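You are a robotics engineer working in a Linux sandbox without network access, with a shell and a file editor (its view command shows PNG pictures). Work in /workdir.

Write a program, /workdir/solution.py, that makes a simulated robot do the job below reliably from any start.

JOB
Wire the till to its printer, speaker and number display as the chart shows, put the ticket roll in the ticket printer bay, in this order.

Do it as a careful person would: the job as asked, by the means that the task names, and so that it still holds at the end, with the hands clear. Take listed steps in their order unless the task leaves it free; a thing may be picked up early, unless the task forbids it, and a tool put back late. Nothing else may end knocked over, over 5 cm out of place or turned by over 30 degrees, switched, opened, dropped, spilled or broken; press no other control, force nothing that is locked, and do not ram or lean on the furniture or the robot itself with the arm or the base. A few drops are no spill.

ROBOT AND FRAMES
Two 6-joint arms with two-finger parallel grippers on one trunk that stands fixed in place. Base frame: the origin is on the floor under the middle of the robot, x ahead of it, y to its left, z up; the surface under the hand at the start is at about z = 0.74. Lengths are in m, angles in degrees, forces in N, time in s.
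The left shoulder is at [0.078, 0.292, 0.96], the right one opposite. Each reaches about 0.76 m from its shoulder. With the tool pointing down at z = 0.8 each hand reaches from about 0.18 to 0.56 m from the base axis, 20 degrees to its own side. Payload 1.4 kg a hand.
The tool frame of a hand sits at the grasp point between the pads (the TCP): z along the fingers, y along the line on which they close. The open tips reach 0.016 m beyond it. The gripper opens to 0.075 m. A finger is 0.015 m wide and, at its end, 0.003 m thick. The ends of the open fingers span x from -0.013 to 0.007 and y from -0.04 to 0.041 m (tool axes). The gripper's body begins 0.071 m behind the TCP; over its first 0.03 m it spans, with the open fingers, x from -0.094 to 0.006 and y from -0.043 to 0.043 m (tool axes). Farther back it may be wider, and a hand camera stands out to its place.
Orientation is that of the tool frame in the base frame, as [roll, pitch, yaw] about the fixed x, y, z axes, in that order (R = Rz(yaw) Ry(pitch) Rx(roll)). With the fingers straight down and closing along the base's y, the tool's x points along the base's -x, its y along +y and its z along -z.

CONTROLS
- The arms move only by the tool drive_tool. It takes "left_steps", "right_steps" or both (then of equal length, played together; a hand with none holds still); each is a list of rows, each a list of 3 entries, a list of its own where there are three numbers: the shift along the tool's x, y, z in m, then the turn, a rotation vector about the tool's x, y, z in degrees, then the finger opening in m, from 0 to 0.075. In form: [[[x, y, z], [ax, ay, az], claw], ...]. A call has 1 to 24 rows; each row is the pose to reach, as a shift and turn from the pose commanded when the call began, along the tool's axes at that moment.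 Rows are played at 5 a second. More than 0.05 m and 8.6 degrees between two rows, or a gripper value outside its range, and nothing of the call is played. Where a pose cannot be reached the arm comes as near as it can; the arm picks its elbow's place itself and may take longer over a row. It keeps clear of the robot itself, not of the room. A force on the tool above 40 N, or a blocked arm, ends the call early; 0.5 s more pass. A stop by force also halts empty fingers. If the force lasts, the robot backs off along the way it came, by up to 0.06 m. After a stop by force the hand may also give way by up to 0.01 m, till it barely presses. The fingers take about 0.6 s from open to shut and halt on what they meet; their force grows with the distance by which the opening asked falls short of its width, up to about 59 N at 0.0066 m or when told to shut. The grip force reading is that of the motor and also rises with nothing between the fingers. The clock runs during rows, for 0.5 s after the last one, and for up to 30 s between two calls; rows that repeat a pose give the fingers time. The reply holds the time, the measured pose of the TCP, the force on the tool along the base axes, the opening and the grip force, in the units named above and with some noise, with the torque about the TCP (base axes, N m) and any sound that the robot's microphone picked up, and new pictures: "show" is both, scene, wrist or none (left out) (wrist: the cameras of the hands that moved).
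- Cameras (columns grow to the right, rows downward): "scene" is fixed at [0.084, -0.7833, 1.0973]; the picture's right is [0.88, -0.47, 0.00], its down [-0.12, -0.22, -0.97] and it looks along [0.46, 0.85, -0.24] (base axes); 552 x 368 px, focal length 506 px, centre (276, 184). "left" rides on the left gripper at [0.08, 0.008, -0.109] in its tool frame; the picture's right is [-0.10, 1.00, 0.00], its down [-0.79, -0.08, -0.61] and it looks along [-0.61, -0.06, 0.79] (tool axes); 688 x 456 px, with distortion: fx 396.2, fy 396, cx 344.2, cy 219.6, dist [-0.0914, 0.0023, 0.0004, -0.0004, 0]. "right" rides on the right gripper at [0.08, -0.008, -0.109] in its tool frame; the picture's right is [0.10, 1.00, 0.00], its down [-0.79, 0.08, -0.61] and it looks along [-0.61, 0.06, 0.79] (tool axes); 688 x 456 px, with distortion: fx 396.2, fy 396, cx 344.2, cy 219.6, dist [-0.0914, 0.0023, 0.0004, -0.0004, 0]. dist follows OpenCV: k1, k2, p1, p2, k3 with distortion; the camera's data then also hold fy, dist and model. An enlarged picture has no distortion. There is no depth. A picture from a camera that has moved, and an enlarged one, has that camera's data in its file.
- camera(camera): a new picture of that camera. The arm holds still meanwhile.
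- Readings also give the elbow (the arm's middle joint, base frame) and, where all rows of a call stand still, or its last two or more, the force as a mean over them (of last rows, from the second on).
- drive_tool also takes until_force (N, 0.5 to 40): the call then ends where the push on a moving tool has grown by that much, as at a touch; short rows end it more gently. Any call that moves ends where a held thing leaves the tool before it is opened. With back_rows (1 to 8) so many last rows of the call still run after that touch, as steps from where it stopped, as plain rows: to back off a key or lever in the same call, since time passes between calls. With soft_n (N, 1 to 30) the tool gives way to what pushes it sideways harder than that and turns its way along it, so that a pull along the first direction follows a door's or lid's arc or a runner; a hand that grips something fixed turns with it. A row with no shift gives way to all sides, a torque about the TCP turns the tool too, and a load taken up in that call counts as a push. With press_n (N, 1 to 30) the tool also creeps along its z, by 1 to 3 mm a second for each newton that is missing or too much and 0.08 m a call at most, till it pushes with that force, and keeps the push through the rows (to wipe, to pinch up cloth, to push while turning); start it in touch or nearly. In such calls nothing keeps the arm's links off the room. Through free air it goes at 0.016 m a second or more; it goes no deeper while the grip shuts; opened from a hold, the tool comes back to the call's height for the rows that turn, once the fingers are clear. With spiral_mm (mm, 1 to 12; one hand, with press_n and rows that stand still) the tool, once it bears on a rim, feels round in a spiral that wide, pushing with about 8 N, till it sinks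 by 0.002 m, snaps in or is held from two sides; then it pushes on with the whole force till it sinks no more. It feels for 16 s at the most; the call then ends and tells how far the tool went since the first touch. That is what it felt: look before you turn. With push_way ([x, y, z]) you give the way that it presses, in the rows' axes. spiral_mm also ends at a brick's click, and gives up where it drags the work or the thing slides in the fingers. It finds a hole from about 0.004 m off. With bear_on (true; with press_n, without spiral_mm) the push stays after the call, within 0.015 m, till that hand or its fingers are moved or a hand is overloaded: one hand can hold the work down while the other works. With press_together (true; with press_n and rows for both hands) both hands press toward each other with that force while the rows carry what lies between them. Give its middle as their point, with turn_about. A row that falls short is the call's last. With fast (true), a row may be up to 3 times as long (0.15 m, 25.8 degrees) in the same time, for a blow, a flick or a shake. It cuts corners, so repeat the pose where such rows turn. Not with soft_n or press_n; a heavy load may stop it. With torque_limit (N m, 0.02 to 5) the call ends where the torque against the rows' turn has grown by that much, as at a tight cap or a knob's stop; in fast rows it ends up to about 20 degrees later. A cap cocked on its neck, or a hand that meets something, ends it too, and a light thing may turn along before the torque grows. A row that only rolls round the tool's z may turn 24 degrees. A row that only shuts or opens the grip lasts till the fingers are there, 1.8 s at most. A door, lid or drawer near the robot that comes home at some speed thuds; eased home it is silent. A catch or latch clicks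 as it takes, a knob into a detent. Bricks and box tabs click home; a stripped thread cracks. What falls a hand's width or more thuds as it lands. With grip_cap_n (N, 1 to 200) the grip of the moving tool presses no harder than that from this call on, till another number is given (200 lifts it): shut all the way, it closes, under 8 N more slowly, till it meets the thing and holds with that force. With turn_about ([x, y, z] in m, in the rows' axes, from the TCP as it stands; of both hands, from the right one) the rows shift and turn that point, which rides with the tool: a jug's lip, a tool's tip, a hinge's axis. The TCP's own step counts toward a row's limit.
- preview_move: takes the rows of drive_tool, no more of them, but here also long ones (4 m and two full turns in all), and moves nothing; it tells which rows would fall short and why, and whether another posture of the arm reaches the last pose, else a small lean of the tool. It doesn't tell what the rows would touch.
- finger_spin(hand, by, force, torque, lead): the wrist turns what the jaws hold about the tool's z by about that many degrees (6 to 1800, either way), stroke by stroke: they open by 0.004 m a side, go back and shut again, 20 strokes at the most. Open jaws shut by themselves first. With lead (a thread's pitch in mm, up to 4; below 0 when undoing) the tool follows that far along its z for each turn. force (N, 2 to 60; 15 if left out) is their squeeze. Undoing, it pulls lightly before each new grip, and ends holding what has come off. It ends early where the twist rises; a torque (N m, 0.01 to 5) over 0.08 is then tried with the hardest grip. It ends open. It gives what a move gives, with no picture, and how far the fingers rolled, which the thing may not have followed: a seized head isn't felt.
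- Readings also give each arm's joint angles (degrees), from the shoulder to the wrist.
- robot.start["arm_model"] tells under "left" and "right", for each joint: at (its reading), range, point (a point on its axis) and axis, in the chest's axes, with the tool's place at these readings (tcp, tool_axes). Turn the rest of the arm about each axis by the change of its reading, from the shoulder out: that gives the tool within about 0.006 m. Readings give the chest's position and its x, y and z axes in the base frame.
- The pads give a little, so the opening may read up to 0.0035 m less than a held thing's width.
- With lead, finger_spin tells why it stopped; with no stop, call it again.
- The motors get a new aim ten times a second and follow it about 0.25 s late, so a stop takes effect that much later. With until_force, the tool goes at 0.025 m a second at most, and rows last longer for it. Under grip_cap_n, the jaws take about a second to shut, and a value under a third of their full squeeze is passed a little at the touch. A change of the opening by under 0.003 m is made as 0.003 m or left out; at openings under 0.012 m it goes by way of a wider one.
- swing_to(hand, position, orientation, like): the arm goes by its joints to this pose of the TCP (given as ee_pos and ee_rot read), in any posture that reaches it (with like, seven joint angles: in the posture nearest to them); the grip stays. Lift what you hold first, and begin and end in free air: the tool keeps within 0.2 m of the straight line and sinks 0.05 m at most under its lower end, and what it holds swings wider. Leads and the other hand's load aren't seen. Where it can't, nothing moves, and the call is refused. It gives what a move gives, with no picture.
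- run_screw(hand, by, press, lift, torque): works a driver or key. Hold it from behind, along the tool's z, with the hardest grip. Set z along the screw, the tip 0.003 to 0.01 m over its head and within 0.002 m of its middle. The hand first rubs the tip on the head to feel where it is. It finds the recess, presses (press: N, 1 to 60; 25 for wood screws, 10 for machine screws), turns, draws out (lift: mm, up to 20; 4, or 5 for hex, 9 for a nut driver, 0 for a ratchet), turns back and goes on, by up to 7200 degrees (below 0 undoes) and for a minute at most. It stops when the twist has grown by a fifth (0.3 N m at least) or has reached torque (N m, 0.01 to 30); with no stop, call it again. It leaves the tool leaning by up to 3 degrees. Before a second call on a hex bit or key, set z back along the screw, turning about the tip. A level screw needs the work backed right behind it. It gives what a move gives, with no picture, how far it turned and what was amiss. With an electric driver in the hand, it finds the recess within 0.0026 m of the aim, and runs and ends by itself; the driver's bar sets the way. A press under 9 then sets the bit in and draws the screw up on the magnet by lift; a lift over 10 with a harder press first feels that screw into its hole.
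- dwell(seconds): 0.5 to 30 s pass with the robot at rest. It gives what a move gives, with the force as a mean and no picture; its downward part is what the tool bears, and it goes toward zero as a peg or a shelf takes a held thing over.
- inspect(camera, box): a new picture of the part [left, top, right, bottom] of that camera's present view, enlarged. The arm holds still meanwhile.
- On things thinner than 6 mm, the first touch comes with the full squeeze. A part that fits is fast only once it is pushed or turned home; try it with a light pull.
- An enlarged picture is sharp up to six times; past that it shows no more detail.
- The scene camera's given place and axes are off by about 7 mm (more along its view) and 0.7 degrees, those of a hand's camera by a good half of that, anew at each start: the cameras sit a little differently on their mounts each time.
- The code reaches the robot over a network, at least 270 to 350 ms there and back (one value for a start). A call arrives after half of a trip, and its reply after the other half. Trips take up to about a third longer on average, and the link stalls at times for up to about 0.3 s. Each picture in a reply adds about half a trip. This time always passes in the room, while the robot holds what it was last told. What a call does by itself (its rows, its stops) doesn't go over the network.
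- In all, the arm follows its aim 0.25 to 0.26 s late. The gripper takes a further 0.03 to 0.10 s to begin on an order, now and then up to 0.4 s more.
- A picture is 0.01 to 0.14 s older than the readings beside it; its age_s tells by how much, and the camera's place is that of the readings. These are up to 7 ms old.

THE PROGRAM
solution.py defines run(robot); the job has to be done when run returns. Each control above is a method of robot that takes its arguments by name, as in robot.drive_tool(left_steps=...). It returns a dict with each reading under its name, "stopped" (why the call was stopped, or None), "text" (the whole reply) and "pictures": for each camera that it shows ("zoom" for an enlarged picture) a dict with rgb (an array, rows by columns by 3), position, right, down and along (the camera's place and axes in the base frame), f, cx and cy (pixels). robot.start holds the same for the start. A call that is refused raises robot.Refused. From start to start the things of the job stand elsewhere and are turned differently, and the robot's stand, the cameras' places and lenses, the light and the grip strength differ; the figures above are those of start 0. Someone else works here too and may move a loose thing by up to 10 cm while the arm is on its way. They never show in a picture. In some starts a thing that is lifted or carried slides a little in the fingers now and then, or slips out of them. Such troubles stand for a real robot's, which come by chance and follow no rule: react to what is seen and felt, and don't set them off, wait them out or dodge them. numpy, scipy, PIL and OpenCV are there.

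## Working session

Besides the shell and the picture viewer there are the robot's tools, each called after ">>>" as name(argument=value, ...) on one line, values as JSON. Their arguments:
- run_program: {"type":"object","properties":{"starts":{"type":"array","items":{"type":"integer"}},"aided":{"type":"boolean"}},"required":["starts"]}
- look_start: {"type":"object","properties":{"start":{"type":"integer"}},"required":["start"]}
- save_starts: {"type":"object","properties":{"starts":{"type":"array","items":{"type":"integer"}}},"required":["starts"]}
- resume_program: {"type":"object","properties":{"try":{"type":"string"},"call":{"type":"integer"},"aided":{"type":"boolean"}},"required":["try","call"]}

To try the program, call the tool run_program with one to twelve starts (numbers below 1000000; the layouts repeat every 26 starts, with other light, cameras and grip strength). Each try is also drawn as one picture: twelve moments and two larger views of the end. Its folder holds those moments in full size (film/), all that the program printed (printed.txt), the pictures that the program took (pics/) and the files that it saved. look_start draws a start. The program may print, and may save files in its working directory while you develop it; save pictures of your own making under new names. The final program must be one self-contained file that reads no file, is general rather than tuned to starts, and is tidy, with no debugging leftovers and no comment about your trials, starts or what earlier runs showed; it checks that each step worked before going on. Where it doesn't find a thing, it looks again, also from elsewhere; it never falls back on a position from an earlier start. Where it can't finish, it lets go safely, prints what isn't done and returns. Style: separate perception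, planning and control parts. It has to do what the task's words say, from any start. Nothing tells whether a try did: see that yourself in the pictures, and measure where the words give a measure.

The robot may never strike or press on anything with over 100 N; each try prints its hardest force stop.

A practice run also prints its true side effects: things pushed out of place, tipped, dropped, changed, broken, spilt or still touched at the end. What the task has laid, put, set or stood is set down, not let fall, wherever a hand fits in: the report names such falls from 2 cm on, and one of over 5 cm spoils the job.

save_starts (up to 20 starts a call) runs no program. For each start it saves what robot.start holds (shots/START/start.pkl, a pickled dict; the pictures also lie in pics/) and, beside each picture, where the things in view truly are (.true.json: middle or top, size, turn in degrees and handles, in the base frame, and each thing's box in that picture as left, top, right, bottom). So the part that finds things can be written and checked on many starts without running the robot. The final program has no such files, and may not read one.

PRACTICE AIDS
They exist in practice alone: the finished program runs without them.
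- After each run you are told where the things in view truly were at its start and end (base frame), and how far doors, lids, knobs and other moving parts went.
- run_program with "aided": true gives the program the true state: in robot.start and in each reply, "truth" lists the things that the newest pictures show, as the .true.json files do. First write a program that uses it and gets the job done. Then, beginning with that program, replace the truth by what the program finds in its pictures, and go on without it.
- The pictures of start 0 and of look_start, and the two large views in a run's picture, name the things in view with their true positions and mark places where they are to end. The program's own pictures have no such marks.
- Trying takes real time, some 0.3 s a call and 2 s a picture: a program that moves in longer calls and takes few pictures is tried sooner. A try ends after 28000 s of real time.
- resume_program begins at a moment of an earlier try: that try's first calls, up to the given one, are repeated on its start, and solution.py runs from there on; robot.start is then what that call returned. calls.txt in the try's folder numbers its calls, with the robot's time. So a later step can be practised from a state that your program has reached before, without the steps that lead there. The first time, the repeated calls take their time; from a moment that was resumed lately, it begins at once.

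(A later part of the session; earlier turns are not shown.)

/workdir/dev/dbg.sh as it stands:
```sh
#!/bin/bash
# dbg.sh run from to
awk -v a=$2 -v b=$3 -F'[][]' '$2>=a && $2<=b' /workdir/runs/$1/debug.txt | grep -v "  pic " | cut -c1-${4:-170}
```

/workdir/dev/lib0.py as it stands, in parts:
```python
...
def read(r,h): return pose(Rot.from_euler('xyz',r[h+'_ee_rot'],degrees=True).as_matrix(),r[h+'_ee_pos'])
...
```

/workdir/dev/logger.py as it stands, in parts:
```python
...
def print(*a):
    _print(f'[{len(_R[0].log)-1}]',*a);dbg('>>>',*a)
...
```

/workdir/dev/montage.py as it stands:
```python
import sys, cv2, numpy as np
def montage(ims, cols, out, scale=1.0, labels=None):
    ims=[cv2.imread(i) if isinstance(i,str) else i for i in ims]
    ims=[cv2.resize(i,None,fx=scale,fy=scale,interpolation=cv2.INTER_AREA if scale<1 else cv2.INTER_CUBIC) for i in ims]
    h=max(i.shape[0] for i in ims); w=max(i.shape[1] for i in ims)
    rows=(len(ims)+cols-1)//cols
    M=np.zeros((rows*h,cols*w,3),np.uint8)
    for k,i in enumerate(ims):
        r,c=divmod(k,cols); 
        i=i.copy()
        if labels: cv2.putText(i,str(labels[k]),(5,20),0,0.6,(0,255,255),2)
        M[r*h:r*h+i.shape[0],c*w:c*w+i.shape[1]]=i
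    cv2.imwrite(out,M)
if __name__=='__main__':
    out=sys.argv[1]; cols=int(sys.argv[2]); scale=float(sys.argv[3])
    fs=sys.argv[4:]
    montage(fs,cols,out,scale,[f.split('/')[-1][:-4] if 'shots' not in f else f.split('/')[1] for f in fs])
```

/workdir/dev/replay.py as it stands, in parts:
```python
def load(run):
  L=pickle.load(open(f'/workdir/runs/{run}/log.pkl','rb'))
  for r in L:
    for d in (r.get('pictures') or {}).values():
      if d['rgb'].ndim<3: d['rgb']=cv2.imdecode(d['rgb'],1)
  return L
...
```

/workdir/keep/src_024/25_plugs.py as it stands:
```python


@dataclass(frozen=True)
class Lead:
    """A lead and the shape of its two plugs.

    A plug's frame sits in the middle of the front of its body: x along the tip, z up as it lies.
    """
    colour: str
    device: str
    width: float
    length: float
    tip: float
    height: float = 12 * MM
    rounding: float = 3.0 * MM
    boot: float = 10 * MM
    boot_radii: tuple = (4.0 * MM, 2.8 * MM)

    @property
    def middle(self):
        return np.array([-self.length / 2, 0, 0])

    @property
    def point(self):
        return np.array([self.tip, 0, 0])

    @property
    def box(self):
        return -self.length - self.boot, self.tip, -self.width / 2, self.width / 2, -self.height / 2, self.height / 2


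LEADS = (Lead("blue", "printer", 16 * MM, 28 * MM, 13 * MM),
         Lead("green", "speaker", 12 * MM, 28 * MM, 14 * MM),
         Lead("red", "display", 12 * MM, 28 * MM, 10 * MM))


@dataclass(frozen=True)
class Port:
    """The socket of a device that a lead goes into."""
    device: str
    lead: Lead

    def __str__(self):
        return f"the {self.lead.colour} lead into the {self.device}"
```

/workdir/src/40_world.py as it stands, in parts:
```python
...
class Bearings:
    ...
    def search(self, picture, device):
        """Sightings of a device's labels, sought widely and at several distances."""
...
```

```bash
cd /workdir; cat > dev/t_62.py <<'E'
import pickle,sys,numpy as np
L=pickle.load(open(f'/workdir/runs/{sys.argv[1]}/log.pkl','rb'))
for i in range(int(sys.argv[2]),int(sys.argv[3])):
    r=L[i]
    out=[]
    for t in r.get('truth') or []:
        if t['name'] in(sys.argv[4]+' plug','till'): out.append((t['name'],t['centre'],t.get('yaw'),t.get('tilt')))
    print(i,r['call'][0],r.get('right_ee_pos'),r.get('right_ee_rot'),r.get('right_width'),out[:1],[o for o in out if o[0]=='till'])
E
python dev/t_62.py 032_start62 190 250 green | cut -c1-260; grep -n "till" runs/032_start62/*.txt | head -5; cat src/25_plugs.py
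```

```text
190 drive_tool [0.2698, -0.1762, 0.7612] [175.5, 44.1, -74.0] 0.0335 [('green plug', [0.266, -0.156, 0.748], 22.0, 90)] []
191 drive_tool [0.27, -0.1757, 0.7616] [175.5, 44.1, -73.9] 0.0108 [('green plug', [0.267, -0.155, 0.747], 20.0, 84)] []
192 drive_tool [0.2696, -0.176, 0.7993] [175.5, 44.1, -74.0] 0.0108 [('green plug', [0.266, -0.155, 0.785], 20.0, 84)] []
193 preview_move None None None [('green plug', [0.266, -0.155, 0.785], 20.0, 84)] []
194 drive_tool [0.4302, -0.1979, 0.7978] [176.6, 43.0, -178.6] 0.0108 [('green plug', [0.45, -0.196, 0.787], -85.0, 85)] []
195 drive_tool [0.4302, -0.1979, 0.7978] [176.6, 43.0, -178.6] 0.0108 [('green plug', [0.45, -0.196, 0.787], -85.0, 85)] []
196 inspect None None None [('green plug', [0.45, -0.196, 0.787], -85.0, 85)] []
197 drive_tool [0.4357, -0.1976, 0.794] [175.6, 47.5, -179.3] 0.0108 [('green plug', [0.456, -0.195, 0.786], -84.0, 89)] []
198 inspect None None None [('green plug', [0.456, -0.195, 0.785], -84.0, 89)] []
199 drive_tool [0.439, -0.1973, 0.7951] [175.5, 47.6, -179.5] 0.0108 [('green plug', [0.459, -0.194, 0.786], -84.0, 89)] []
200 drive_tool [0.4459, -0.1967, 0.7989] [175.3, 48.1, -179.9] 0.0108 [('green plug', [0.465, -0.193, 0.79], -84.0, 90)] []
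201 drive_tool [0.4477, -0.1974, 0.7969] [175.9, 47.4, -179.5] 0.0108 [('green plug', [0.465, -0.193, 0.788], -84.0, 94)] []
202 drive_tool [0.4502, -0.1973, 0.7931] [176.0, 46.0, -179.2] 0.0107 [('green plug', [0.466, -0.194, 0.785], -84.0, 101)] []
203 drive_tool [0.451, -0.197, 0.7929] [176.4, 46.0, -179.1] 0.0107 [('green plug', [0.466, -0.194, 0.785], -84.0, 102)] []
204 drive_tool [0.4493, -0.1973, 0.7919] [175.9, 46.0, -179.1] 0.0107 [('green plug', [0.466, -0.194, 0.785], -83.0, 102)] []
205 drive_tool [0.447, -0.197, 0.7901] [175.9, 45.5, -179.1] 0.0107 [('green plug', [0.466, -0.194, 0.785], -84.0, 102)] []
206 drive_tool [0.4313, -0.1981, 0.7937] [175.4, 46.9, -179.6] 0.0107 [('green plug', [0.451, -0.197, 0.788], -84.0, 104)] []
207 drive_tool [0.4312, -0.1981, 0.7937] [175.4, 46.9, -179.6] 0.0107 [('green plug', [0.451, -0.197, 0.788], -84.0, 104)] []
208 inspect None None None [('green plug', [0.451, -0.196, 0.789], -84.0, 104)] []
209 drive_tool [0.4385, -0.1966, 0.8006] [177.2, 31.2, -178.2] 0.0107 [('green plug', [0.455, -0.194, 0.79], -84.0, 88)] []
210 inspect None None None [('green plug', [0.455, -0.194, 0.79], -84.0, 88)] []
211 drive_tool [0.438, -0.1984, 0.7988] [177.1, 30.8, -178.8] 0.0107 [('green plug', [0.455, -0.196, 0.788], -84.0, 88)] []
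212 inspect None None None [('green plug', [0.455, -0.196, 0.788], -84.0, 88)] []
213 drive_tool [0.4419, -0.1976, 0.8005] [177.3, 30.3, -178.8] 0.0107 [('green plug', [0.458, -0.195, 0.789], -84.0, 87)] []
214 drive_tool [0.4497, -0.197, 0.8026] [177.1, 31.0, -178.8] 0.0107 [('green plug', [0.465, -0.194, 0.791], -84.0, 88)] []
215 drive_tool [0.4519, -0.197, 0.8031] [177.3, 30.1, -178.9] 0.0107 [('green plug', [0.465, -0.194, 0.791], -84.0, 87)] []
216 drive_tool [0.4532, -0.1968, 0.8035] [177.6, 28.8, -178.5] 0.0107 [('green plug', [0.465, -0.194, 0.791], -84.0, 87)] []
217 drive_tool [0.4543, -0.197, 0.8035] [177.7, 28.7, -178.4] 0.0107 [('green plug', [0.465, -0.194, 0.791], -84.0, 88)] []
218 drive_tool [0.4521, -0.1969, 0.8029] [177.2, 28.8, -178.6] 0.0107 [('green plug', [0.465, -0.194, 0.791], -84.0, 88)] []
219 drive_tool [0.4496, -0.1971, 0.8002] [177.4, 28.0, -178.4] 0.0107 [('green plug', [0.465, -0.194, 0.789], -84.0, 88)] []
220 drive_tool [0.4328, -0.1962, 0.8003] [177.2, 29.4, -178.4] 0.0107 [('green plug', [0.449, -0.195, 0.789], -84.0, 89)] []
221 drive_tool [0.4328, -0.1961, 0.8003] [177.2, 29.4, -178.4] 0.0107 [('green plug', [0.449, -0.195, 0.789], -84.0, 89)] []
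222 inspect None None None [('green plug', [0.449, -0.195, 0.789], -84.0, 89)] []
223 drive_tool [0.439, -0.1983, 0.8018] [177.5, 27.3, -178.5] 0.0107 [('green plug', [0.455, -0.195, 0.79], -84.0, 87)] []
224 inspect None None None [('green plug', [0.455, -0.195, 0.79], -84.0, 87)] []
225 drive_tool [0.4381, -0.1993, 0.7992] [177.2, 27.6, -178.4] 0.0107 [('green plug', [0.454, -0.197, 0.788], -84.0, 88)] []
226 inspect None None None [('green plug', [0.454, -0.197, 0.788], -84.0, 88)] []
227 drive_tool [0.4433, -0.1992, 0.8] [177.2, 27.7, -178.4] 0.0107 [('green plug', [0.459, -0.196, 0.789], -84.0, 88)] []
228 drive_tool [0.4501, -0.1985, 0.8011] [177.0, 28.2, -178.6] 0.0107 [('green plug', [0.465, -0.195, 0.789], -84.0, 88)] []
229 drive_tool [0.4525, -0.1982, 0.8017] [177.2, 27.7, -178.6] 0.0107 [('green plug', [0.465, -0.195, 0.789], -84.0, 87)] []
230 drive_tool [0.4604, -0.1961, 0.8002] [177.0, 28.2, -178.9] 0.0107 [('green plug', [0.472, -0.193, 0.786], -84.0, 87)] []
231 drive_tool [0.4619, -0.1963, 0.8004] [177.4, 28.3, -178.6] 0.0107 [('green plug', [0.473, -0.193, 0.786], -84.0, 87)] []
232 drive_tool [0.4631, -0.1963, 0.8009] [177.0, 28.2, -178.8] 0.0107 [('green plug', [0.473, -0.193, 0.786], -84.0, 87)] []
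233 drive_tool [0.4572, -0.1968, 0.7987] [177.2, 26.4, -178.4] 0.0107 [('green plug', [0.473, -0.193, 0.786], -84.0, 86)] []
234 dwell [0.4575, -0.197, 0.7986] [177.2, 26.6, -178.4] 0.0107 [('green plug', [0.473, -0.193, 0.786], -84.0, 87)] []
235 drive_tool [0.4597, -0.196, 0.7988] [177.2, 26.4, -178.3] 0.0107 [('green plug', [0.475, -0.193, 0.786], -84.0, 86)] []
236 dwell [0.46, -0.1961, 0.7985] [177.3, 26.5, -178.3] 0.0107 [('green plug', [0.475, -0.193, 0.786], -84.0, 86)] []
237 drive_tool [0.4598, -0.196, 0.7988] [177.0, 27.0, -178.5] 0.0107 [('green plug', [0.475, -0.193, 0.786], -84.0, 87)] []
238 dwell [0.46, -0.1962, 0.7987] [177.0, 27.1, -178.5] 0.0107 [('green plug', [0.475, -0.193, 0.786], -84.0, 87)] []
239 drive_tool [0.4625, -0.1961, 0.8005] [177.0, 28.8, -178.8] 0.0107 [('green plug', [0.475, -0.193, 0.786], -84.0, 88)] []
240 drive_tool [0.4596, -0.1963, 0.7989] [176.9, 28.3, -178.7] 0.0107 [('green plug', [0.475, -0.193, 0.786], -84.0, 88)] []
241 drive_tool [0.4561, -0.1944, 0.8009] [175.7, 32.3, -179.3] 0.0108 [('green plug', [0.474, -0.193, 0.787], -84.0, 85)] []
242 drive_tool [0.4561, -0.1944, 0.801] [175.7, 32.3, -179.3] 0.0108 [('green plug', [0.474, -0.193, 0.787], -84.0, 85)] []
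243 inspect None None None [('green plug', [0.474, -0.193, 0.787], -84.0, 85)] []
244 drive_tool [0.4503, -0.1906, 0.8012] [174.7, 38.3, 179.4] 0.0108 [('green plug', [0.469, -0.188, 0.787], -85.0, 84)] []
245 inspect None None None [('green plug', [0.469, -0.188, 0.787], -85.0, 84)] []
246 drive_tool [0.4426, -0.1873, 0.7993] [173.4, 38.5, 178.7] 0.0108 [('green plug', [0.46, -0.183, 0.787], -86.0, 84)] []
247 dwell [0.4425, -0.1874, 0.7992] [173.3, 38.5, 178.7] 0.0108 [('green plug', [0.46, -0.183, 0.787], -86.0, 84)] []
248 drive_tool [0.4349, -0.1875, 0.7995] [171.4, 44.1, 178.1] 0.0108 [('green plug', [0.454, -0.184, 0.787], -84.0, 84)] []
249 dwell [0.4347, -0.1878, 0.7991] [171.5, 44.0, 178.1] 0.0108 [('green plug', [0.454, -0.184, 0.787], -84.0, 84)] []
runs/032_start62/debug.txt:12:[21]   pic l {'till': 12, 'printer': 8} 0.8s
runs/032_start62/debug.txt:23:[42]   pic l {'till': 11} 0.2s
runs/032_start62/debug.txt:44:[61] STUDY right the blue lead into the till
runs/032_start62/debug.txt:45:[64]   pic r {'till': 19} 1.1s
runs/032_start62/debug.txt:46:[67]   pic r {'till': 28} 0.6s

CABLE_Z = TABLE_Z + 3 * MM


@dataclass(frozen=True)
class Lead:
    """A lead, the length of its cable and the shape of its two plugs.

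    A plug's frame sits in the middle of the front of its body: x along the tip, z up as it lies.
    """
    colour: str
    device: str
    cable: float
    width: float
    tip: float
    length: float = 28 * MM
    height: float = 12 * MM
    rounding: float = 3.0 * MM
    boot: float = 10 * MM
    boot_radii: tuple = (4.0 * MM, 2.8 * MM)

    @property
    def middle(self):
        return np.array([-self.length / 2, 0, 0])

    @property
    def point(self):
        return np.array([self.tip, 0, 0])

    @property
    def box(self):
        return -self.length - self.boot, self.tip, -self.width / 2, self.width / 2, -self.height / 2, self.height / 2


LEADS = (Lead("blue", "printer", cable=0.345, width=16 * MM, tip=13 * MM),
         Lead("green", "speaker", cable=0.255, width=12 * MM, tip=14 * MM),
         Lead("red", "display", cable=0.56, width=12 * MM, tip=10 * MM))


@dataclass(frozen=True)
class Port:
    """The socket of a device that a lead goes into."""
    device: str
    lead: Lead

    def __str__(self):
        return f"the {self.lead.colour} lead into the {self.device}"
```

```bash
cd /workdir; cat dev/mv.sh; dev/mv.sh 032_start62 3 0.6 196 198 208 212 226 243
```

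```text
#!/bin/bash
# mv.sh run cols scale n1 n2 ...
r=$1;c=$2;s=$3;shift 3; python /workdir/dev/montage.py /workdir/dev/m0.png $c $s $(printf "/workdir/runs/$r/v%04d.jpg " $@)
```

View /workdir/dev/m0.png

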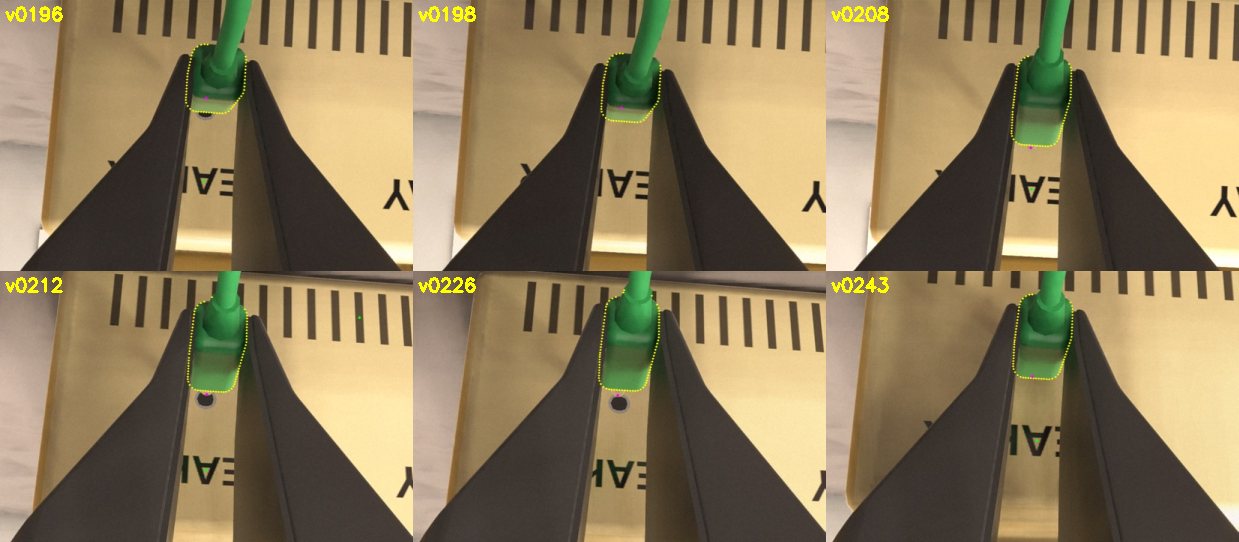

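```bash
cd /workdir; cat > dev/t_enter.py <<'E'
import re,glob,sys,numpy as np,pickle
np.set_printoptions(suppress=True,precision=1,linewidth=200)
rows=[]
for pat in sys.argv[1:]:
 for f in sorted(glob.glob(f'/workdir/runs/{pat}*/debug.txt')):
  L=None;col=None;goes=[];tot=np.zeros(6)
  lines=open(f).read().split('\n')
  for i,l in enumerate(lines):
    m=re.search(r'\] PICK (\w+) the (\w+) lead into the (\w+)',l)
    if m: hand,col,dev=m.groups();tot=np.zeros(6);go=0
    m=re.search(r'  held \[(.*?)\]',l)
    if m: tot=tot+np.array(m[1].split(),float)
    m=re.search(r'^\[(\d+)\]  PUSH 10 9N .*-> \[(.*?)\] f \[(.*?)\]',l)
    if m and col:
        go+=1
        nxt=[x for x in lines[i+1:i+14]]
        ok=None
        for x in nxt:
            if 'snap' in x: ok=True;break
            if 'PUSH -8' in x: ok=False;break
        if 'snap' in lines[i-1]: ok=True
        pushed=any('12N' in x for x in lines[i+1:i+3])
        p4=re.search(r'PUSH 4 4N .*-> \[(.*?)\] f \[(.*?)\]',lines[i-1]) or re.search(r'PUSH 4 4N .*-> \[(.*?)\] f \[(.*?)\]',lines[i-2])
        rows.append((f.split('/')[-2],int(m[1]),col,dev,go,ok,pushed,np.array(m[2].split(),float)[:3],np.array(m[3].split(),float),np.array(p4[1].split(),float)[:3],np.array(p4[2].split(),float),tot.copy()))
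good=[r for r in rows if r[5]]
for c in('blue','green','red'):
    A=np.array([np.r_[r[7],r[8],r[9],r[10]] for r in good if r[2]==c]);print(c,len(A));print(A.mean(0));print(A.std(0));print(A.min(0));print(A.max(0))
for r in rows:
    if not r[5] or np.abs(r[11][[0,2]]).max()>4.5 or abs(r[11][4])>6: print(*r[:7],*r[7:])
E
python dev/t_enter.py 028 029 030 031 032
```

```text
blue 118
[12.6  0.5  2.5 -9.7  0.7 -0.8  5.8  0.3  1.6 -3.8  0.4 -1.2]
[0.7 1.3 0.6 2.7 1.8 1.9 0.7 0.9 0.6 1.9 1.4 1.1]
[ 10.7  -3.4   0.7 -15.2  -5.8  -6.2   4.2  -1.9   0.1  -7.7  -3.5  -4.2]
[14.4  2.8  5.3  1.9  8.3  6.2  7.4  1.9  4.4  1.   5.2  2.2]
green 115
[13.4 -0.3  2.6 -7.3  0.  -3.4  6.  -0.2  2.  -4.5  0.  -0.6]
[1.  1.  0.7 2.3 1.5 1.8 0.9 0.7 0.8 2.  1.6 1.3]
[ 10.8  -2.5   0.6 -11.8  -4.   -8.    3.9  -2.   -0.5  -9.1  -3.6  -6.3]
[15.7  2.1  4.4  0.5  4.8  0.3  8.8  1.6  4.2  1.4  5.6  2.7]
red 114
[ 10.9   0.1   2.1 -13.1   0.3   2.5   5.5   0.1   1.5  -4.8   0.2  -0.3]
[1.  1.2 0.7 2.6 2.  1.7 0.9 0.7 0.8 1.7 1.4 1.3]
[  8.9  -2.7   0.6 -17.5  -5.5  -2.    3.3  -1.7  -0.1  -9.6  -4.3  -3.1]
[14.   2.7  3.8 -5.1  5.2  6.2  7.6  1.9  3.8 -1.2  3.3  3.5]
028_start43 98 blue printer 1 False False [ 5.2 -0.2 -2.1] [-18.9   1.9   4.9] [ 3.3 -0.1  0.3] [-1.3 -1.9 -1.3] [ 0.2  0.1 -1.7  0.5  0.2 -0.2]
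028_start51 41 blue printer 1 False False [ 5.5  1.  -3. ] [-14.7   0.2   6.7] [4.  1.3 0.8] [-7.3 -0.1  0.4] [ 0.2  0.  -1.4 -0.4 -0.4  0. ]
028_start51 53 blue printer 2 False False [ 5.6  0.6 -2.7] [-22.1  -1.3  11.4] [3.6 2.2 0.2] [-7.6 -1.   1.2] [ 0.3  0.1 -1.7 -0.3 -0.5 -0.1]
029_start56 84 blue printer 1 False False [ 5.1  0.7 -0.2] [-15.2   1.2   4.5] [3.6 0.4 0.6] [-3.8 -0.9  0.9] [ 2.4 -0.1  0.8 -1.1 -0.8  0.3]
029_start62 208 green till 1 False False [ 7.6 -0.4  0.9] [-23.1  -2.8  10.6] [5.8 0.3 3.6] [-10.2  -1.8   5.8] [ 6.6  0.6 -1.2 -1.1 -0.5  0.1]
029_start62 218 green till 2 False True [11.7 -0.5  0.7] [-8.7 -1.  -4.5] [6.  0.  0.5] [-3.5 -0.4  1. ] [ 6.9  0.4  1.  -0.4 -5.4 -0.3]
029_start62 238 green till 3 True True [14.8 -1.3  1.3] [-7.3  0.5 -6.5] [ 7.  -2.   0.5] [-3.1  1.3 -2.5] [ 6.1  0.3  0.9  0.2 -4.6 -0.1]
029_start63 281 red till 1 True True [12.7  0.6  3.6] [-9.7  0.7  2.3] [ 6.9 -1.5  3.4] [-5.8  1.  -0.4] [16.5 -0.3 -0.8  0.1  1.  -0.5]
030_start65 126 blue till 1 False False [ 7.9 -2.6  1.5] [-15.   -3.8   4.1] [ 5.4 -1.   2. ] [-6.1 -3.6  2.5] [ 1.7 -0.2  0.   0.4  0.6 -0.2]
030_start71 45 blue printer 1 False False [ 4.8  0.4 -2.9] [-17.1  -0.2   5.7] [3.2 0.6 0.2] [-8.  -0.6  1. ] [ 1.8 -0.2 -0.1  0.  -0.1 -0.7]
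031_start81 93 blue till 1 False True [12.8 -2.2  2.2] [-3.3  1.1 -3.5] [ 9.1 -0.7  4.9] [-5.7 -1.4  0.8] [ 8.2  0.6 -0.8  0.1 -1.1  0.6]
031_start81 108 blue till 2 False False [ 8. -1.  1.] [-13.7   1.4   5.4] [5.6 0.3 2.6] [-6.2 -2.1  1.5] [ 4.9  0.2 -0.8  0.1  1.3  0.2]
031_start81 118 blue till 3 True True [13.1 -2.8  2. ] [-6.2  1.  -3.6] [ 6.6 -1.4  2. ] [-3.  -0.4 -1.1] [ 4.6  0.1 -0.9  0.1  1.1  0.4]
031_start84 88 blue till 1 False False [7.  0.2 1.2] [-13.4   0.    5.4] [ 4.9 -0.1  3.1] [-9.6  2.   1.7] [ 2.2  0.   1.7 -0.3 -0.2 -0.6]
031_start84 185 green till 1 False False [7.1 0.3 5.2] [-25.4  -3.   13.5] [5.5 0.8 4.9] [-9.9 -2.9  5.6] [-0.3  0.4  0.2 -1.5 -0.1  0.4]
031_start84 197 green till 2 False False [ 7.4 -0.7  5.6] [-23.2  -2.7  12.6] [5.1 0.5 5.6] [-6.8 -2.3  2.7] [-0.3  0.4  0.4 -1.4 -0.4  0.5]
031_start84 207 green till 3 False False [ 7.3 -1.5  4.4] [-23.2  -1.5  11.8] [ 5.2 -0.2  4.6] [-4.4 -0.3  1.8] [-0.3  0.8 -0.2 -1.1 -0.5  0.5]
031_start84 215 green till 4 False False [7.4 3.1 2.9] [-23.3  -2.2  10.2] [5.4 2.8 4.8] [-9.7 -0.9  3.6] [-0.4  0.3  0.2 -0.7 -0.5  0.6]
032_start62 201 green till 1 False True [ 8.3 -1.1  1.8] [-20.2  -1.5   7.3] [ 6.8 -0.2  4.7] [-13.5  -2.    8. ] [ 9.1  0.4 -4.  -0.6  4.6 -0.1]
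032_start62 215 green till 2 False True [ 9.9 -0.6  2.7] [-19.3  -2.2  11.5] [ 7.9 -0.1  3.1] [-9.8 -0.5  3.8] [  9.9   0.3   2.8  -0.7 -12.8  -0.1]
032_start62 229 green till 3 False True [ 9.  -1.7  1.6] [-12.8  -1.6   0.5] [ 6.8 -1.6  1.5] [-3.4 -0.8  1.8] [  8.9   0.2   4.8  -1.  -15.   -0.2]
032_start87 93 blue till 1 False False [ 7.  -1.3  2.6] [-16.1   0.4   6. ] [ 4.8 -1.6  3.7] [-7.1  2.4  2.8] [ 2.4 -0.4  1.   0.   0.4  0.1]
032_start88 237 green till 1 True True [12.3 -1.6  1.5] [-8.  -0.1 -5. ] [ 4.6 -0.2  0.8] [-6.1 -2.2  0.1] [ 8.2  0.7 -3.3  0.6  6.1  1.1]
032_start89 139 green speaker 1 False False [ 6.2 -0.8 -0.9] [-17.   -1.9   6.1] [ 4.3 -0.6  2.3] [-8.4 -1.3  3.5] [-1.4 -0.3  0.4  0.  -0.3 -0.4]
```

```bash
cd /workdir; python dev/t_62.py 032_start62 278 286 green | cut -c1-260; dev/dbg.sh 032_start88 395 440 230; cat src/86_loading.py; cat src/55_roll.py
```

```text
278 drive_tool [0.3667, -0.1803, 0.8115] [170.6, 24.5, 175.4] 0.0107 [('green plug', [0.384, -0.177, 0.79], -89.0, 77)] []
279 dwell [0.3661, -0.1798, 0.811] [170.6, 24.3, 175.4] 0.0107 [('green plug', [0.384, -0.176, 0.79], -90.0, 78)] []
280 preview_move None None None [('green plug', [0.384, -0.176, 0.79], -90.0, 78)] []
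281 drive_tool [0.3652, -0.1796, 0.8131] [170.4, 24.2, 175.1] 0.0107 [('green plug', [0.383, -0.176, 0.79], -90.0, 77)] []
282 dwell [0.365, -0.1794, 0.8125] [170.5, 24.0, 175.2] 0.0107 [('green plug', [0.383, -0.176, 0.79], -90.0, 78)] []
283 preview_move None None None [('green plug', [0.383, -0.176, 0.79], -90.0, 78)] []
284 drive_tool [0.356, -0.2321, 0.8536] [171.8, 22.8, 170.1] 0.0 [('green plug', [0.383, -0.177, 0.784], -89.0, 93)] []
285 dwell [0.3561, -0.2324, 0.8535] [171.9, 22.8, 170.0] 0.0 [('green plug', [0.383, -0.177, 0.784], -89.0, 93)] []
[397]   SEATED red 0.99 [ 1.2  0.2 -1.5] 
[400]   SEATED red 1.00 [ 1.2  0.3 -0.9] 
[405]   roll_on_table None [] [([0.534, 0.159, 0.849], -90.0, 8)]
[405]   roll_on_printer ('(528,156,867.4,h0)', 'lean 0', array([12.1, -4.9, 18.4])) [100. 100. 100. 100. 100. 100.  23.  29.  66.  36.  66.  36.] [([0.534, 0.159, 0.849], -90.0, 8)]
[406] ROLL PICK (528,156,867.4,h0) lean 0 side tilt 20
[409]   roll near (511,152,868.0,h-10) [-16.6  -3.4   0.7  -8.7   0.  -10.6] [39.2 25.5] [([0.534, 0.159, 0.849], -90.0, 8)]
[409] >>> Trying again, as the roll is not before the fingers.
[412]   roll_on_table None [] [([0.534, 0.159, 0.849], -90.0, 8)]
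[412]   roll_on_printer ('(513,160,851.4,h0)', 'lean 0', array([-2.9, -0.9,  2.4])) [100. 100.  56.  54.  57.  60. 100.  55. 100.  55.  53.  32.] [([0.534, 0.159, 0.849], -90.0, 8)]
[414] >>> The job is done.
[414] >>> real time 840 cpu 53


# ======================================================================================
# Control: loading the roll
# ======================================================================================

class Loading:
    """One hand's work on the ticket roll."""

    def __init__(self, arm):
        self.arm, self.planner, self.bearings = arm, arm.planner, arm.bearings
        self.held = None

    def holding(self):
        span = ROLL_WIDTH if abs(self.held[1, 1]) > 0.7 else 2 * ROLL_RADIUS
        return self.arm.opening == 0 and -5 * MM < self.arm.reading("width") - span < 2 * MM

    def see(self, picture, roll):
        spread = ROLL_SPREAD if on_its_rim(roll) else FALLEN_SPREAD
        return roll_near(picture, self.bearings, self.arm.reading("width"), [roll], spread)

    def free_grip(self, roll, grips):
        """The first of the grips that the hand has a way to, or None."""
        return next((g for g in grips if self.arm.way_to(nudged(roll @ g, BACK_OFF), then=[roll @ g])), None)

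    def pick(self, roll, grip):
        """Closes in on the roll by sight, grips it and lifts it."""
        arm = self.arm
        arm.go(nudged(roll @ grip, BACK_OFF))
        for look, share in enumerate((0.4, 0.0, 0.0)):
            seen = self.see(arm.look(), roll)
            if seen is not None:
                roll = levelled(seen) if on_its_rim(roll) else frame(roll[:3, :3], seen[:3, 3])
            elif look == 0:
                raise Trouble("the roll is not before the fingers")
            if np.linalg.norm(gap(arm.pose, roll @ grip)[:3]) < 2.5 * MM:
                break
            arm.follow([nudged(roll @ grip, share * BACK_OFF)], 0.02)
        self.held = inverse(grip)
        self.held[::2, 3] = carry(inverse(arm.pose), roll[:3, 3])[::2]
        arm.set_fingers(0.0)
        if not self.holding():
            raise Trouble("the fingers did not close on the roll")
        self.planner.bench.roll, arm.cargo = None, carry(self.held, ROLL_RIMS)
        arm.follow([shifted(arm.pose, 0.025 * UP)], 0.01)

    def release(self):
        self.arm.set_fingers(OPEN)
        self.held, self.arm.cargo = None, np.zeros((0, 3))
        if self.arm.pose[2, 3] < TABLE_Z + 0.19:
            self.arm.follow([shifted(nudged(self.arm.pose, 0.6 * BACK_OFF), 0.015 * UP)], 0.015)

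    def spots_for(self, grip):
        """Poses in which the hand can stand the roll with this grip, and then take it by its sides."""
        return (spot for spot in self.planner.roll_spots()
                if self.planner.can_take_roll(spot @ grip) and self.planner.roll_grips(spot, side_grip))

    def stand_aside(self):
        """Stands the held roll on the table."""
        arm = self.arm
        for spot in self.spots_for(inverse(self.held)):
            pose = spot @ inverse(self.held)
            if arm.way_to(shifted(pose, HOVER * UP), then=[pose]):
                arm.go(shifted(pose, HOVER * UP), 0.025)
                arm.ease_down(shifted(pose, -2 * MM * UP))
                self.release()
                self.planner.bench.roll = spot
                return
        raise Trouble("there is no place to stand the roll")

    def restand(self, roll):
        """Stands a roll whose sides the hand cannot take in a better place."""
        spins = np.arange(0, 360, 30) * DEG if abs(roll[2, 1]) > 0.9 else [0]
        for pose in (nudged(roll, (0, 0, 0, 0, spin, 0)) for spin in spins):
            grips = self.planner.roll_grips(pose, girth_grip)
            grip = self.free_grip(pose, (grip for grip in grips if next(self.spots_for(grip), None) is not None))
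            if grip is not None:
                self.pick(pose, grip)
                return self.stand_aside()
        raise Trouble(f"the {self.arm.hand} hand cannot take the roll")

    def sight(self):
        """Looks at the roll in the fingers, and at what shows of the printer's labels past it."""
        arm = self.arm
        picture = arm.look()
        if not self.holding():
            raise Trouble("the roll has left the fingers")
        self.bearings.read_bay(picture)
        middle = held_roll(picture, self.bearings, arm.reading("width"), self.held[:3, 3])
        if middle is not None:
            self.held[:3, 3] = middle
            arm.cargo = carry(self.held, ROLL_RIMS)

    def hand_at(self, tilt, place):
        """The hand's pose with the roll at this place in the frame of its seat."""
        return self.bearings.seat() @ frame(tool_axes(0, tilt), place) @ frame(None, -self.held[:3, 3])

    def place(self):
        """Where the roll is in the frame of its seat."""
        return carry(inverse(self.bearings.seat()) @ self.arm.pose, self.held[:3, 3])

    def line_up(self, tilt, side):
        """Holds the roll just over the bay, so far to the left of its middle."""
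        for _ in range(3):
            self.arm.follow([self.hand_at(tilt, (0, side, OVER_BAY))], 0.015)
            self.sight()
            if np.linalg.norm(self.place()[:2] - (0, side)) < 1.5 * MM:
                return

    def bring_over(self):
        """Carries the roll to the bay from beside the printer, clear of its lead. Gives the hand's tilt there."""
        for side, tilt in itertools.product((0.09, 0.0), self.planner.loading_tilts()):
            beside, *onward = (self.hand_at(tilt, (0, *at)) for at in ((side, OVER_BAY), (0, OVER_BAY), (0, 0)))
            corners = self.arm.way_to(beside, then=onward)
            if corners:
                self.arm.follow(corners, 0.018)
                self.sight()
                self.arm.follow([self.hand_at(tilt, (0, side, OVER_BAY))], 0.015)
                return tilt
        raise Trouble(f"the {self.arm.hand} hand cannot reach the bay")

    def lower(self, tilt):
        """Sets the roll down in the bay, trying to either side if it meets a wall."""
        arm, inside = self.arm, BAY_DEPTH - 0.012
        for side in np.array([0, 0, 3.5, -3.5, 7, -7]) * MM:
            self.line_up(tilt, side)
            arm.follow([self.hand_at(tilt, (0, side, inside))], 0.006)
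            if self.place()[2] < inside + 4.5 * MM:
                arm.follow([self.hand_at(tilt, (0, side, -2 * MM))], 0.005)
                if self.place()[2] < 5 * MM:
                    self.planner.bench.roll = self.bearings.seat()
                    return self.release()
        raise Trouble("the roll does not go down into the bay")

    def load(self, roll):
        """Puts the roll in the bay, or else where it can be taken better."""
        self.arm.set_fingers(OPEN)
        grip = self.free_grip(roll, self.planner.roll_grips(roll, side_grip))
        if grip is None:
            return self.restand(roll)
        self.pick(roll, grip)
        self.lower(self.bring_over())

    def let_go(self):
        """After trouble: stands the roll on the table if it is still held, and lifts the hand."""
        if self.held is not None and self.holding():
            self.arm.follow([shifted(self.arm.pose, UP * max(OVER_BAY - self.place()[2], 0))], 0.015)
            self.stand_aside()
        else:
            self.release()


# ======================================================================================
# Perception: the ticket roll
# ======================================================================================

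STANDING_Z = TABLE_Z + ROLL_RADIUS + 3 * MM
# How far the roll may be from the pose in which it is sought: three shifts and three turns.
ROLL_SPREAD = np.array([0.02, 0.02, 3 * MM, 2 * DEG, 0.01 * DEG, 25 * DEG])
FALLEN_SPREAD = np.array([0.01, 0.01, 0.01, 10 * DEG, 0.01 * DEG, 10 * DEG])
HELD_ROLL_SPREAD = np.array([6 * MM, 0.5 * MM, 6 * MM, 0.3 * DEG, 0.01 * DEG, 0.3 * DEG])


def whiteness(picture, bearings):
    """Each pixel's weakest colour, as a multiple of that of the table."""
    rgb = cv2.GaussianBlur(picture.rgb, (0, 0), 0.7) + 1
    pixels = np.mgrid[0:picture.size[0]:16, 0:picture.size[1] // 3:8].reshape(2, -1).T
    points = picture.on_level(pixels, TABLE_Z)
    bare = (box_distance(carry(inverse(bearings.device("printer")), points), TABLE_TOP) < 0) \
        & ~bearings.hides(picture.pose[:3, 3], points)
    columns, rows = (pixels[bare] if bare.sum() > 40 else pixels).T
    return (rgb / np.median(rgb[rows, columns], axis=0)).min(axis=2)


def roll_outline(picture, pose):
    """Points and normals along the roll's edges: its outline, and the rim and core of the side that shows."""
    eye = carry(inverse(pose), picture.pose[:3, 3])
    points, normals = hull_outline(ROLL_RIMS, eye, 0.0, 2 * MM)
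    if abs(eye[1]) - ROLL_WIDTH / 2 < 0.2 * np.linalg.norm(eye):
        return points, normals
    side = np.array([0, np.sign(eye[1]), 0])
    ring = np.insert(disc_outline(0, 0, 2, 72), 1, 0, axis=1)
    rim, core = ring[ring @ unit(eye * (1, 0, 1)) > 0.35], ring[::4]
    on_side = np.vstack([rim * ROLL_RADIUS, core * ROLL_CORE]) + side * ROLL_WIDTH / 2
    along = np.cross(np.vstack([rim, core]), side)
    across = unit(np.cross(along, on_side - eye))
    across *= -np.sign(np.sum(across * np.vstack([rim, core]), axis=1))[:, None]
    return np.vstack([points, on_side]), np.vstack([normals, across])


def place_roll(picture, white, pose):
    """Shifts the roll on its level to where its edges best meet the picture's. Gives that pose and a score."""
    points, normals = roll_outline(picture, pose)
    shifts = np.array(list(itertools.product(*[np.arange(-24, 25, 3) * MM] * 2, [0])))
    inner, outer = (picture.sample(white, picture.pixels(carry(pose, points + normals * step) + shifts[:, None]))
                    for step in (-2 * MM, 2 * MM))
    scores = np.clip((inner - outer) / 0.25, -0.5, 1).mean(axis=1)
    return shifted(pose, shifts[scores.argmax()]), scores.max()


def bright_edges(picture, white, pixels, ways, reach):
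    offsets, clear, inner, _ = seek_edges(picture, white, pixels, ways, reach, 0.1)
    return offsets, clear & (inner > 0.6)


def any_edges(picture, white, pixels, ways, reach):
    """Edges with the brighter side on either hand, as in the hand's shadow the roll can be the darker."""
    (down, falls, high, low), (up, rises, top, bottom) = (
        seek_edges(picture, sign * np.log(white), pixels, ways, reach, 0.09) for sign in (1, -1))
    falls &= ~rises | (high - low > 0.5 * (top - bottom))
    return np.where(falls, down, up), falls | rises


def roll_frame(middle, heading, lean=0.0):
    """The frame of a roll whose axis leans so far from the level."""
    return frame(turn(UP * heading) @ turn([lean, 0, 0]), middle)


def on_its_rim(roll):
    return abs(roll[2, 1]) < np.sin(10 * DEG)


def upright(roll):
    """The same roll, its frame spun so that z is uppermost, and levelled if it stands on its rim."""
    lean = 0.0 if on_its_rim(roll) else np.arcsin(np.clip(roll[2, 1], -1, 1))
    return roll_frame(roll[:3, 3], np.arctan2(-roll[0, 1], roll[1, 1]), lean)


def white_lumps(picture, white, level):
    """The middles of the white patches that, at this height, would be about as large as the roll."""
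    mask = ndimage.binary_fill_holes(white > 1.25)
    inside = cv2.distanceTransform(np.pad(mask, 1).astype(np.uint8), cv2.DIST_L2, 5)[1:-1, 1:-1]
    labels, count = ndimage.label((inside > 8) & (inside > 0.85 * ndimage.maximum_filter(inside, 31)))
    for row, column in ndimage.center_of_mass(inside, labels, np.arange(1, count + 1)):
        middle = picture.on_level((column, row), level)
        depth = (middle - picture.pose[:3, 3]) @ picture.pose[:3, 2]
        if 0.012 < inside[int(row), int(column)] * depth / picture.focal[0] < 0.04 and depth < 0.65:
            yield middle


def likely_rolls(picture, white, poses, count):
    places = sorted((place_roll(picture, white, pose) for pose in poses), key=lambda place: -place[1])
    return [pose for pose, score in places[:count] if score > 0.3]


def lumps_on_table(picture, white, bearings):
    """The middles of what might be the roll on the table."""
    to_printer, eye = inverse(bearings.device("printer")), picture.pose[:3, 3]
    return [middle for middle in white_lumps(picture, white, STANDING_Z)
            if box_distance(carry(to_printer, middle), TABLE_TOP) < 0.05 and not bearings.hides(eye, middle)]


def roll_on_table(picture, bearings):
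    """The pose of the roll where it stands on its rim, on the table or its holder, or lies on its side; or None."""
    def fit(pose, spread):
        return fit_outline(picture, partial(roll_outline, picture), partial(bright_edges, picture, white), pose,
                           spread, np.geomspace(4 * MM, 1.2 * MM, 5))

    white, fits = whiteness(picture, bearings), []
    for middle in lumps_on_table(picture, white, bearings):
        standing = [roll_frame(middle, heading) for heading in np.arange(0, 180, 12) * DEG]
        lying = [roll_frame(middle - 0.008 * UP, 0, np.pi / 2)]
        fits += [fit(pose, ROLL_SPREAD) for pose in likely_rolls(picture, white, standing, 3)]
        fits += [fit(pose, FALLEN_SPREAD) for pose in likely_rolls(picture, white, lying, 1)]
    fits = [(pose, share) for pose, share in fits if share > 0.66 and abs(pose[2, 3] - STANDING_Z) < 0.035]
    return upright(max(fits, key=lambda fit: fit[1])[0]) if fits else None


def roll_near(picture, bearings, opening, guesses, spread):
    """The roll's pose if it is seen close to one of these, else None. It may be partly hidden."""
    eye, to_tool = picture.pose[:3, 3], inverse(bearings.tool())

    def outline(placed):
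        points, normals = roll_outline(picture, placed)
        spots = carry(placed, points)
        free = (picture.holds(picture.pixels(spots), margin=4) & ~bearings.hides(eye, spots)
                & past_fingers(carry(to_tool, spots), carry(to_tool, eye), opening, 0.0))
        return (points[free], normals[free]) if free.sum() > 30 else (points, normals)

    edges = partial(any_edges, picture, whiteness(picture, bearings))
    fits = [fit_outline(picture, outline, edges, guess, spread, np.geomspace(reach, 1.2 * MM, 5))
            for guess in guesses for reach in (8 * MM, 4 * MM)]
    pose, share = max(fits, key=lambda fit: fit[1], default=(None, 0))
    return pose if share > 0.62 else None


def held_roll(picture, bearings, opening, middle):
    """The middle of the roll in the fingers, in the tool frame, sought round the last known one; or None."""
    tool = bearings.tool()
    for slides in ([(0, 0, 0)], itertools.product((-9, 0, 9), [0], (-6, 3, 12, 21))):
        guesses = [tool @ frame(None, middle + np.multiply(slide, MM)) for slide in slides]
        roll = roll_near(picture, bearings, opening, guesses, HELD_ROLL_SPREAD)
        if roll is not None:
            return carry(inverse(tool), roll[:3, 3]) * (1, 0, 1)
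    return None


def roll_on_printer(picture, bearings):
    """The pose of the roll where it has come to rest in the bay or on the printer, however it lies; or None."""
    white, seat, guesses = whiteness(picture, bearings), bearings.seat(), []
    for middle in white_lumps(picture, white, seat[2, 3] + 0.012):
        if np.linalg.norm(middle - seat[:3, 3]) < 0.07:
            turns = itertools.product(np.arange(0, 360, 20) * DEG, np.array([0, 25, 50, 80]) * DEG)
            guesses += [seat, *likely_rolls(picture, white, [roll_frame(middle, *each) for each in turns], 5)]
    roll = roll_near(picture, bearings, OPEN, guesses, FALLEN_SPREAD)
    return None if roll is None else upright(roll)


def is_seated(roll, bearings):
    """Whether a roll in this pose stands on its rim in the bay."""
    seat = bearings.seat()
    return np.linalg.norm(roll[:3, 3] - seat[:3, 3]) < 0.012 and abs(roll[:3, 1] @ seat[:3, 1]) > np.cos(13 * DEG)
```

```bash
cd /workdir; dev/mv.sh 032_start88 2 0.9 405 412; cat src/50_outlines.py | sed -n 1,120p
```

```text
# ======================================================================================
# Perception: outlines, plugs and cables
# ======================================================================================

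def tint(picture, colour):
    """How much more of the colour each pixel has than grey, cream or yellow would."""
    red, green, blue = np.moveaxis(picture.rgb, 2, 0)
    return {"blue": lambda: blue - np.maximum(red, green),
            "green": lambda: green - np.maximum(red, blue),
            "red": lambda: 0.7 * (red - 2 * green + np.minimum(green, blue))}[colour]()


def tinted(picture, colour):
    """The tint as a share of the brightness."""
    return tint(picture, colour) / (picture.rgb.max(axis=2) + 12)


def hull_outline(corners, eye, rounding, spacing):
    """Points and outward normals along the outline of a rounded convex body, as seen from the eye."""
    ahead = unit(corners.mean(axis=0) - eye)
    across = unit(np.cross(ahead, np.eye(3)[np.abs(ahead).argmin()]))
    local = (corners - eye) @ np.c_[across, np.cross(ahead, across), ahead]
    order = cv2.convexHull((local[:, :2] / local[:, 2:]).astype(np.float32), returnPoints=False).ravel()
    starts, ends = corners[order], corners[np.roll(order, -1)]
    sides = unit(np.cross(starts - eye, ends - eye))
    sides *= -np.sign(sides @ ahead)[:, None]
    points, normals = [], []
    for start, end, before, side in zip(starts, ends, np.roll(sides, 1, axis=0), sides):
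        bend = int(rounding * np.linalg.norm(side - before) / spacing + 0.5)
        run = int(np.linalg.norm(np.cross(end - start, ahead)) / spacing + 0.5)
        points += [np.tile(start, (bend, 1)), np.linspace(start, end, 2 * run + 1)[1::2]]
        normals += [unit(np.linspace(before, side, 2 * bend + 1)[1::2]), np.tile(side, (run, 1))]
    points, normals = np.vstack(points), np.vstack(normals)
    return points + rounding * normals, normals


def plug_outline(lead, eye):
    """Points and outward normals along the outline of a plug's body and boot, in its frame."""
    r = lead.rounding
    core = box_corners((r - lead.length, -r, r - lead.width / 2, lead.width / 2 - r,
                        r - lead.height / 2, lead.height / 2 - r))
    body, body_normals = hull_outline(core, eye, r, 0.7 * MM)
    share = np.linspace(0, 1, 12)
    axis = np.outer(-lead.length - share * lead.boot, (1, 0, 0))
    radii = np.interp(share, (0, 1), lead.boot_radii)
    stub = np.vstack([axis, axis[-1] - np.outer(np.arange(1, 6), (1.5 * MM, 0, 0))])
    off_stub = np.linalg.norm(np.cross(unit(body - eye)[:, None], stub - eye), axis=2)
    free = (off_stub > np.pad(radii, (0, 5), "edge") + 0.7 * MM).all(axis=1)
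    side = unit(np.cross((1, 0, 0), eye))
    boot_normals = np.repeat([side, -side], len(axis) - 2, axis=0)
    boot = np.tile(axis[1:-1], (2, 1)) + boot_normals * np.tile(radii[1:-1], 2)[:, None]
    depth = np.linalg.norm(body - eye, axis=1).mean()
    beyond = (eye + unit(boot - eye) * depth) @ body_normals.T - np.sum(body * body_normals, axis=1)
    clear = beyond.max(axis=1) > 1.0 * MM
    return np.vstack([body[free], boot[clear]]), np.vstack([body_normals[free], boot_normals[clear]])


def seek_edges(picture, image, pixels, ways, reach, least_step):
    """How far along each way (pixels) the image falls most steeply, and whether it does so clearly."""
    step = max(0.5, reach / 12)
    offsets = np.arange(-reach - 3 * step, reach + 3.01 * step, step)
    lines = picture.sample(image, pixels[:, None] + offsets[:, None] * ways[:, None])
    fall = -ndimage.gaussian_filter1d(lines, 1.6, axis=1, order=1, mode="nearest")
    nearness = np.exp(-0.5 * (offsets / reach) ** 2)
    at = np.clip((fall * nearness).argmax(axis=1), 1, len(offsets) - 2)
    rows = np.arange(len(at))
    before, best, after = fall[rows, at - 1], fall[rows, at], fall[rows, at + 1]
    fine = 0.5 * (before - after) / np.minimum(before - 2 * best + after, -1e-9)
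    inner, outer = lines[rows, np.maximum(at - 4, 0)], lines[rows, np.minimum(at + 4, len(offsets) - 1)]
    clear = (inner - outer > least_step) & (np.abs(fine) < 1) & picture.holds(pixels, margin=2)
    return offsets[at] + np.clip(fine, -1, 1) * step, clear, inner, outer


def fit_outline(picture, outline, edges, pose, spread, reaches, guess=None):
    """Moves a body until its outline lies on the picture's edges.

    outline(pose) gives its points and normals, edges(pixels, ways, reach) the offsets of the edges
    and which were found. The body is taken to lie within the spread (a step's six parts) of the
    pose. Gives its pose and the share of the outline that the picture confirms.
    """
    step = np.zeros(6) if guess is None else gap(pose, guess)
    share = 0.0
    for reach in reaches:
        placed = nudged(pose, step)
        points, normals = outline(placed)
        pixels = picture.pixels(carry(placed, points))
        ways = picture.pixels(carry(placed, points + normals * MM)) - pixels
        scale = np.median(np.linalg.norm(ways, axis=1))
        ways = unit(ways)
        offsets, found = edges(pixels, ways, max(reach / MM * scale, 1.5))
        if found.sum() < 10:
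            return placed, 0.0
        points, ways, goals = points[found], ways[found], (pixels + ways * offsets[:, None])[found]
        noise = 0.3 + 0.1 * scale

        def misfit(trial):
            return np.sum((picture.pixels(carry(nudged(pose, trial), points)) - goals) * ways, axis=1) / noise

        for slack in (0.6, 0.3):
            error, slope = jacobian(misfit, step)
            weight = 1 / (1 + (error / max(slack * reach / MM * scale / noise, 1.0)) ** 2) ** 2
            information = slope.T @ (slope * weight[:, None]) + np.diag(spread ** -2.0)
            step = step - np.linalg.solve(information, slope.T @ (weight * error) + step / spread ** 2)
        share = (np.abs(misfit(step)) < 2).sum() / len(found)
    return nudged(pose, step), share


def fit_plug(picture, lead, pose, spread, reach, guess=None, fingers=None):
    """Fits a plug's outline; fingers gives the hand's pose and opening where it holds the plug."""
    image = cv2.GaussianBlur(tint(picture, lead.colour), (0, 0), 0.6)

    def outline(placed):
        points, normals = plug_outline(lead, carry(inverse(placed), picture.pose[:3, 3]))
        if fingers is None:
            return points, normals
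        to_tool = inverse(fingers[0])
        free = past_fingers(carry(to_tool @ placed, points), carry(to_tool, picture.pose[:3, 3]), fingers[1], 0.0)
        return points[free], normals[free]
```

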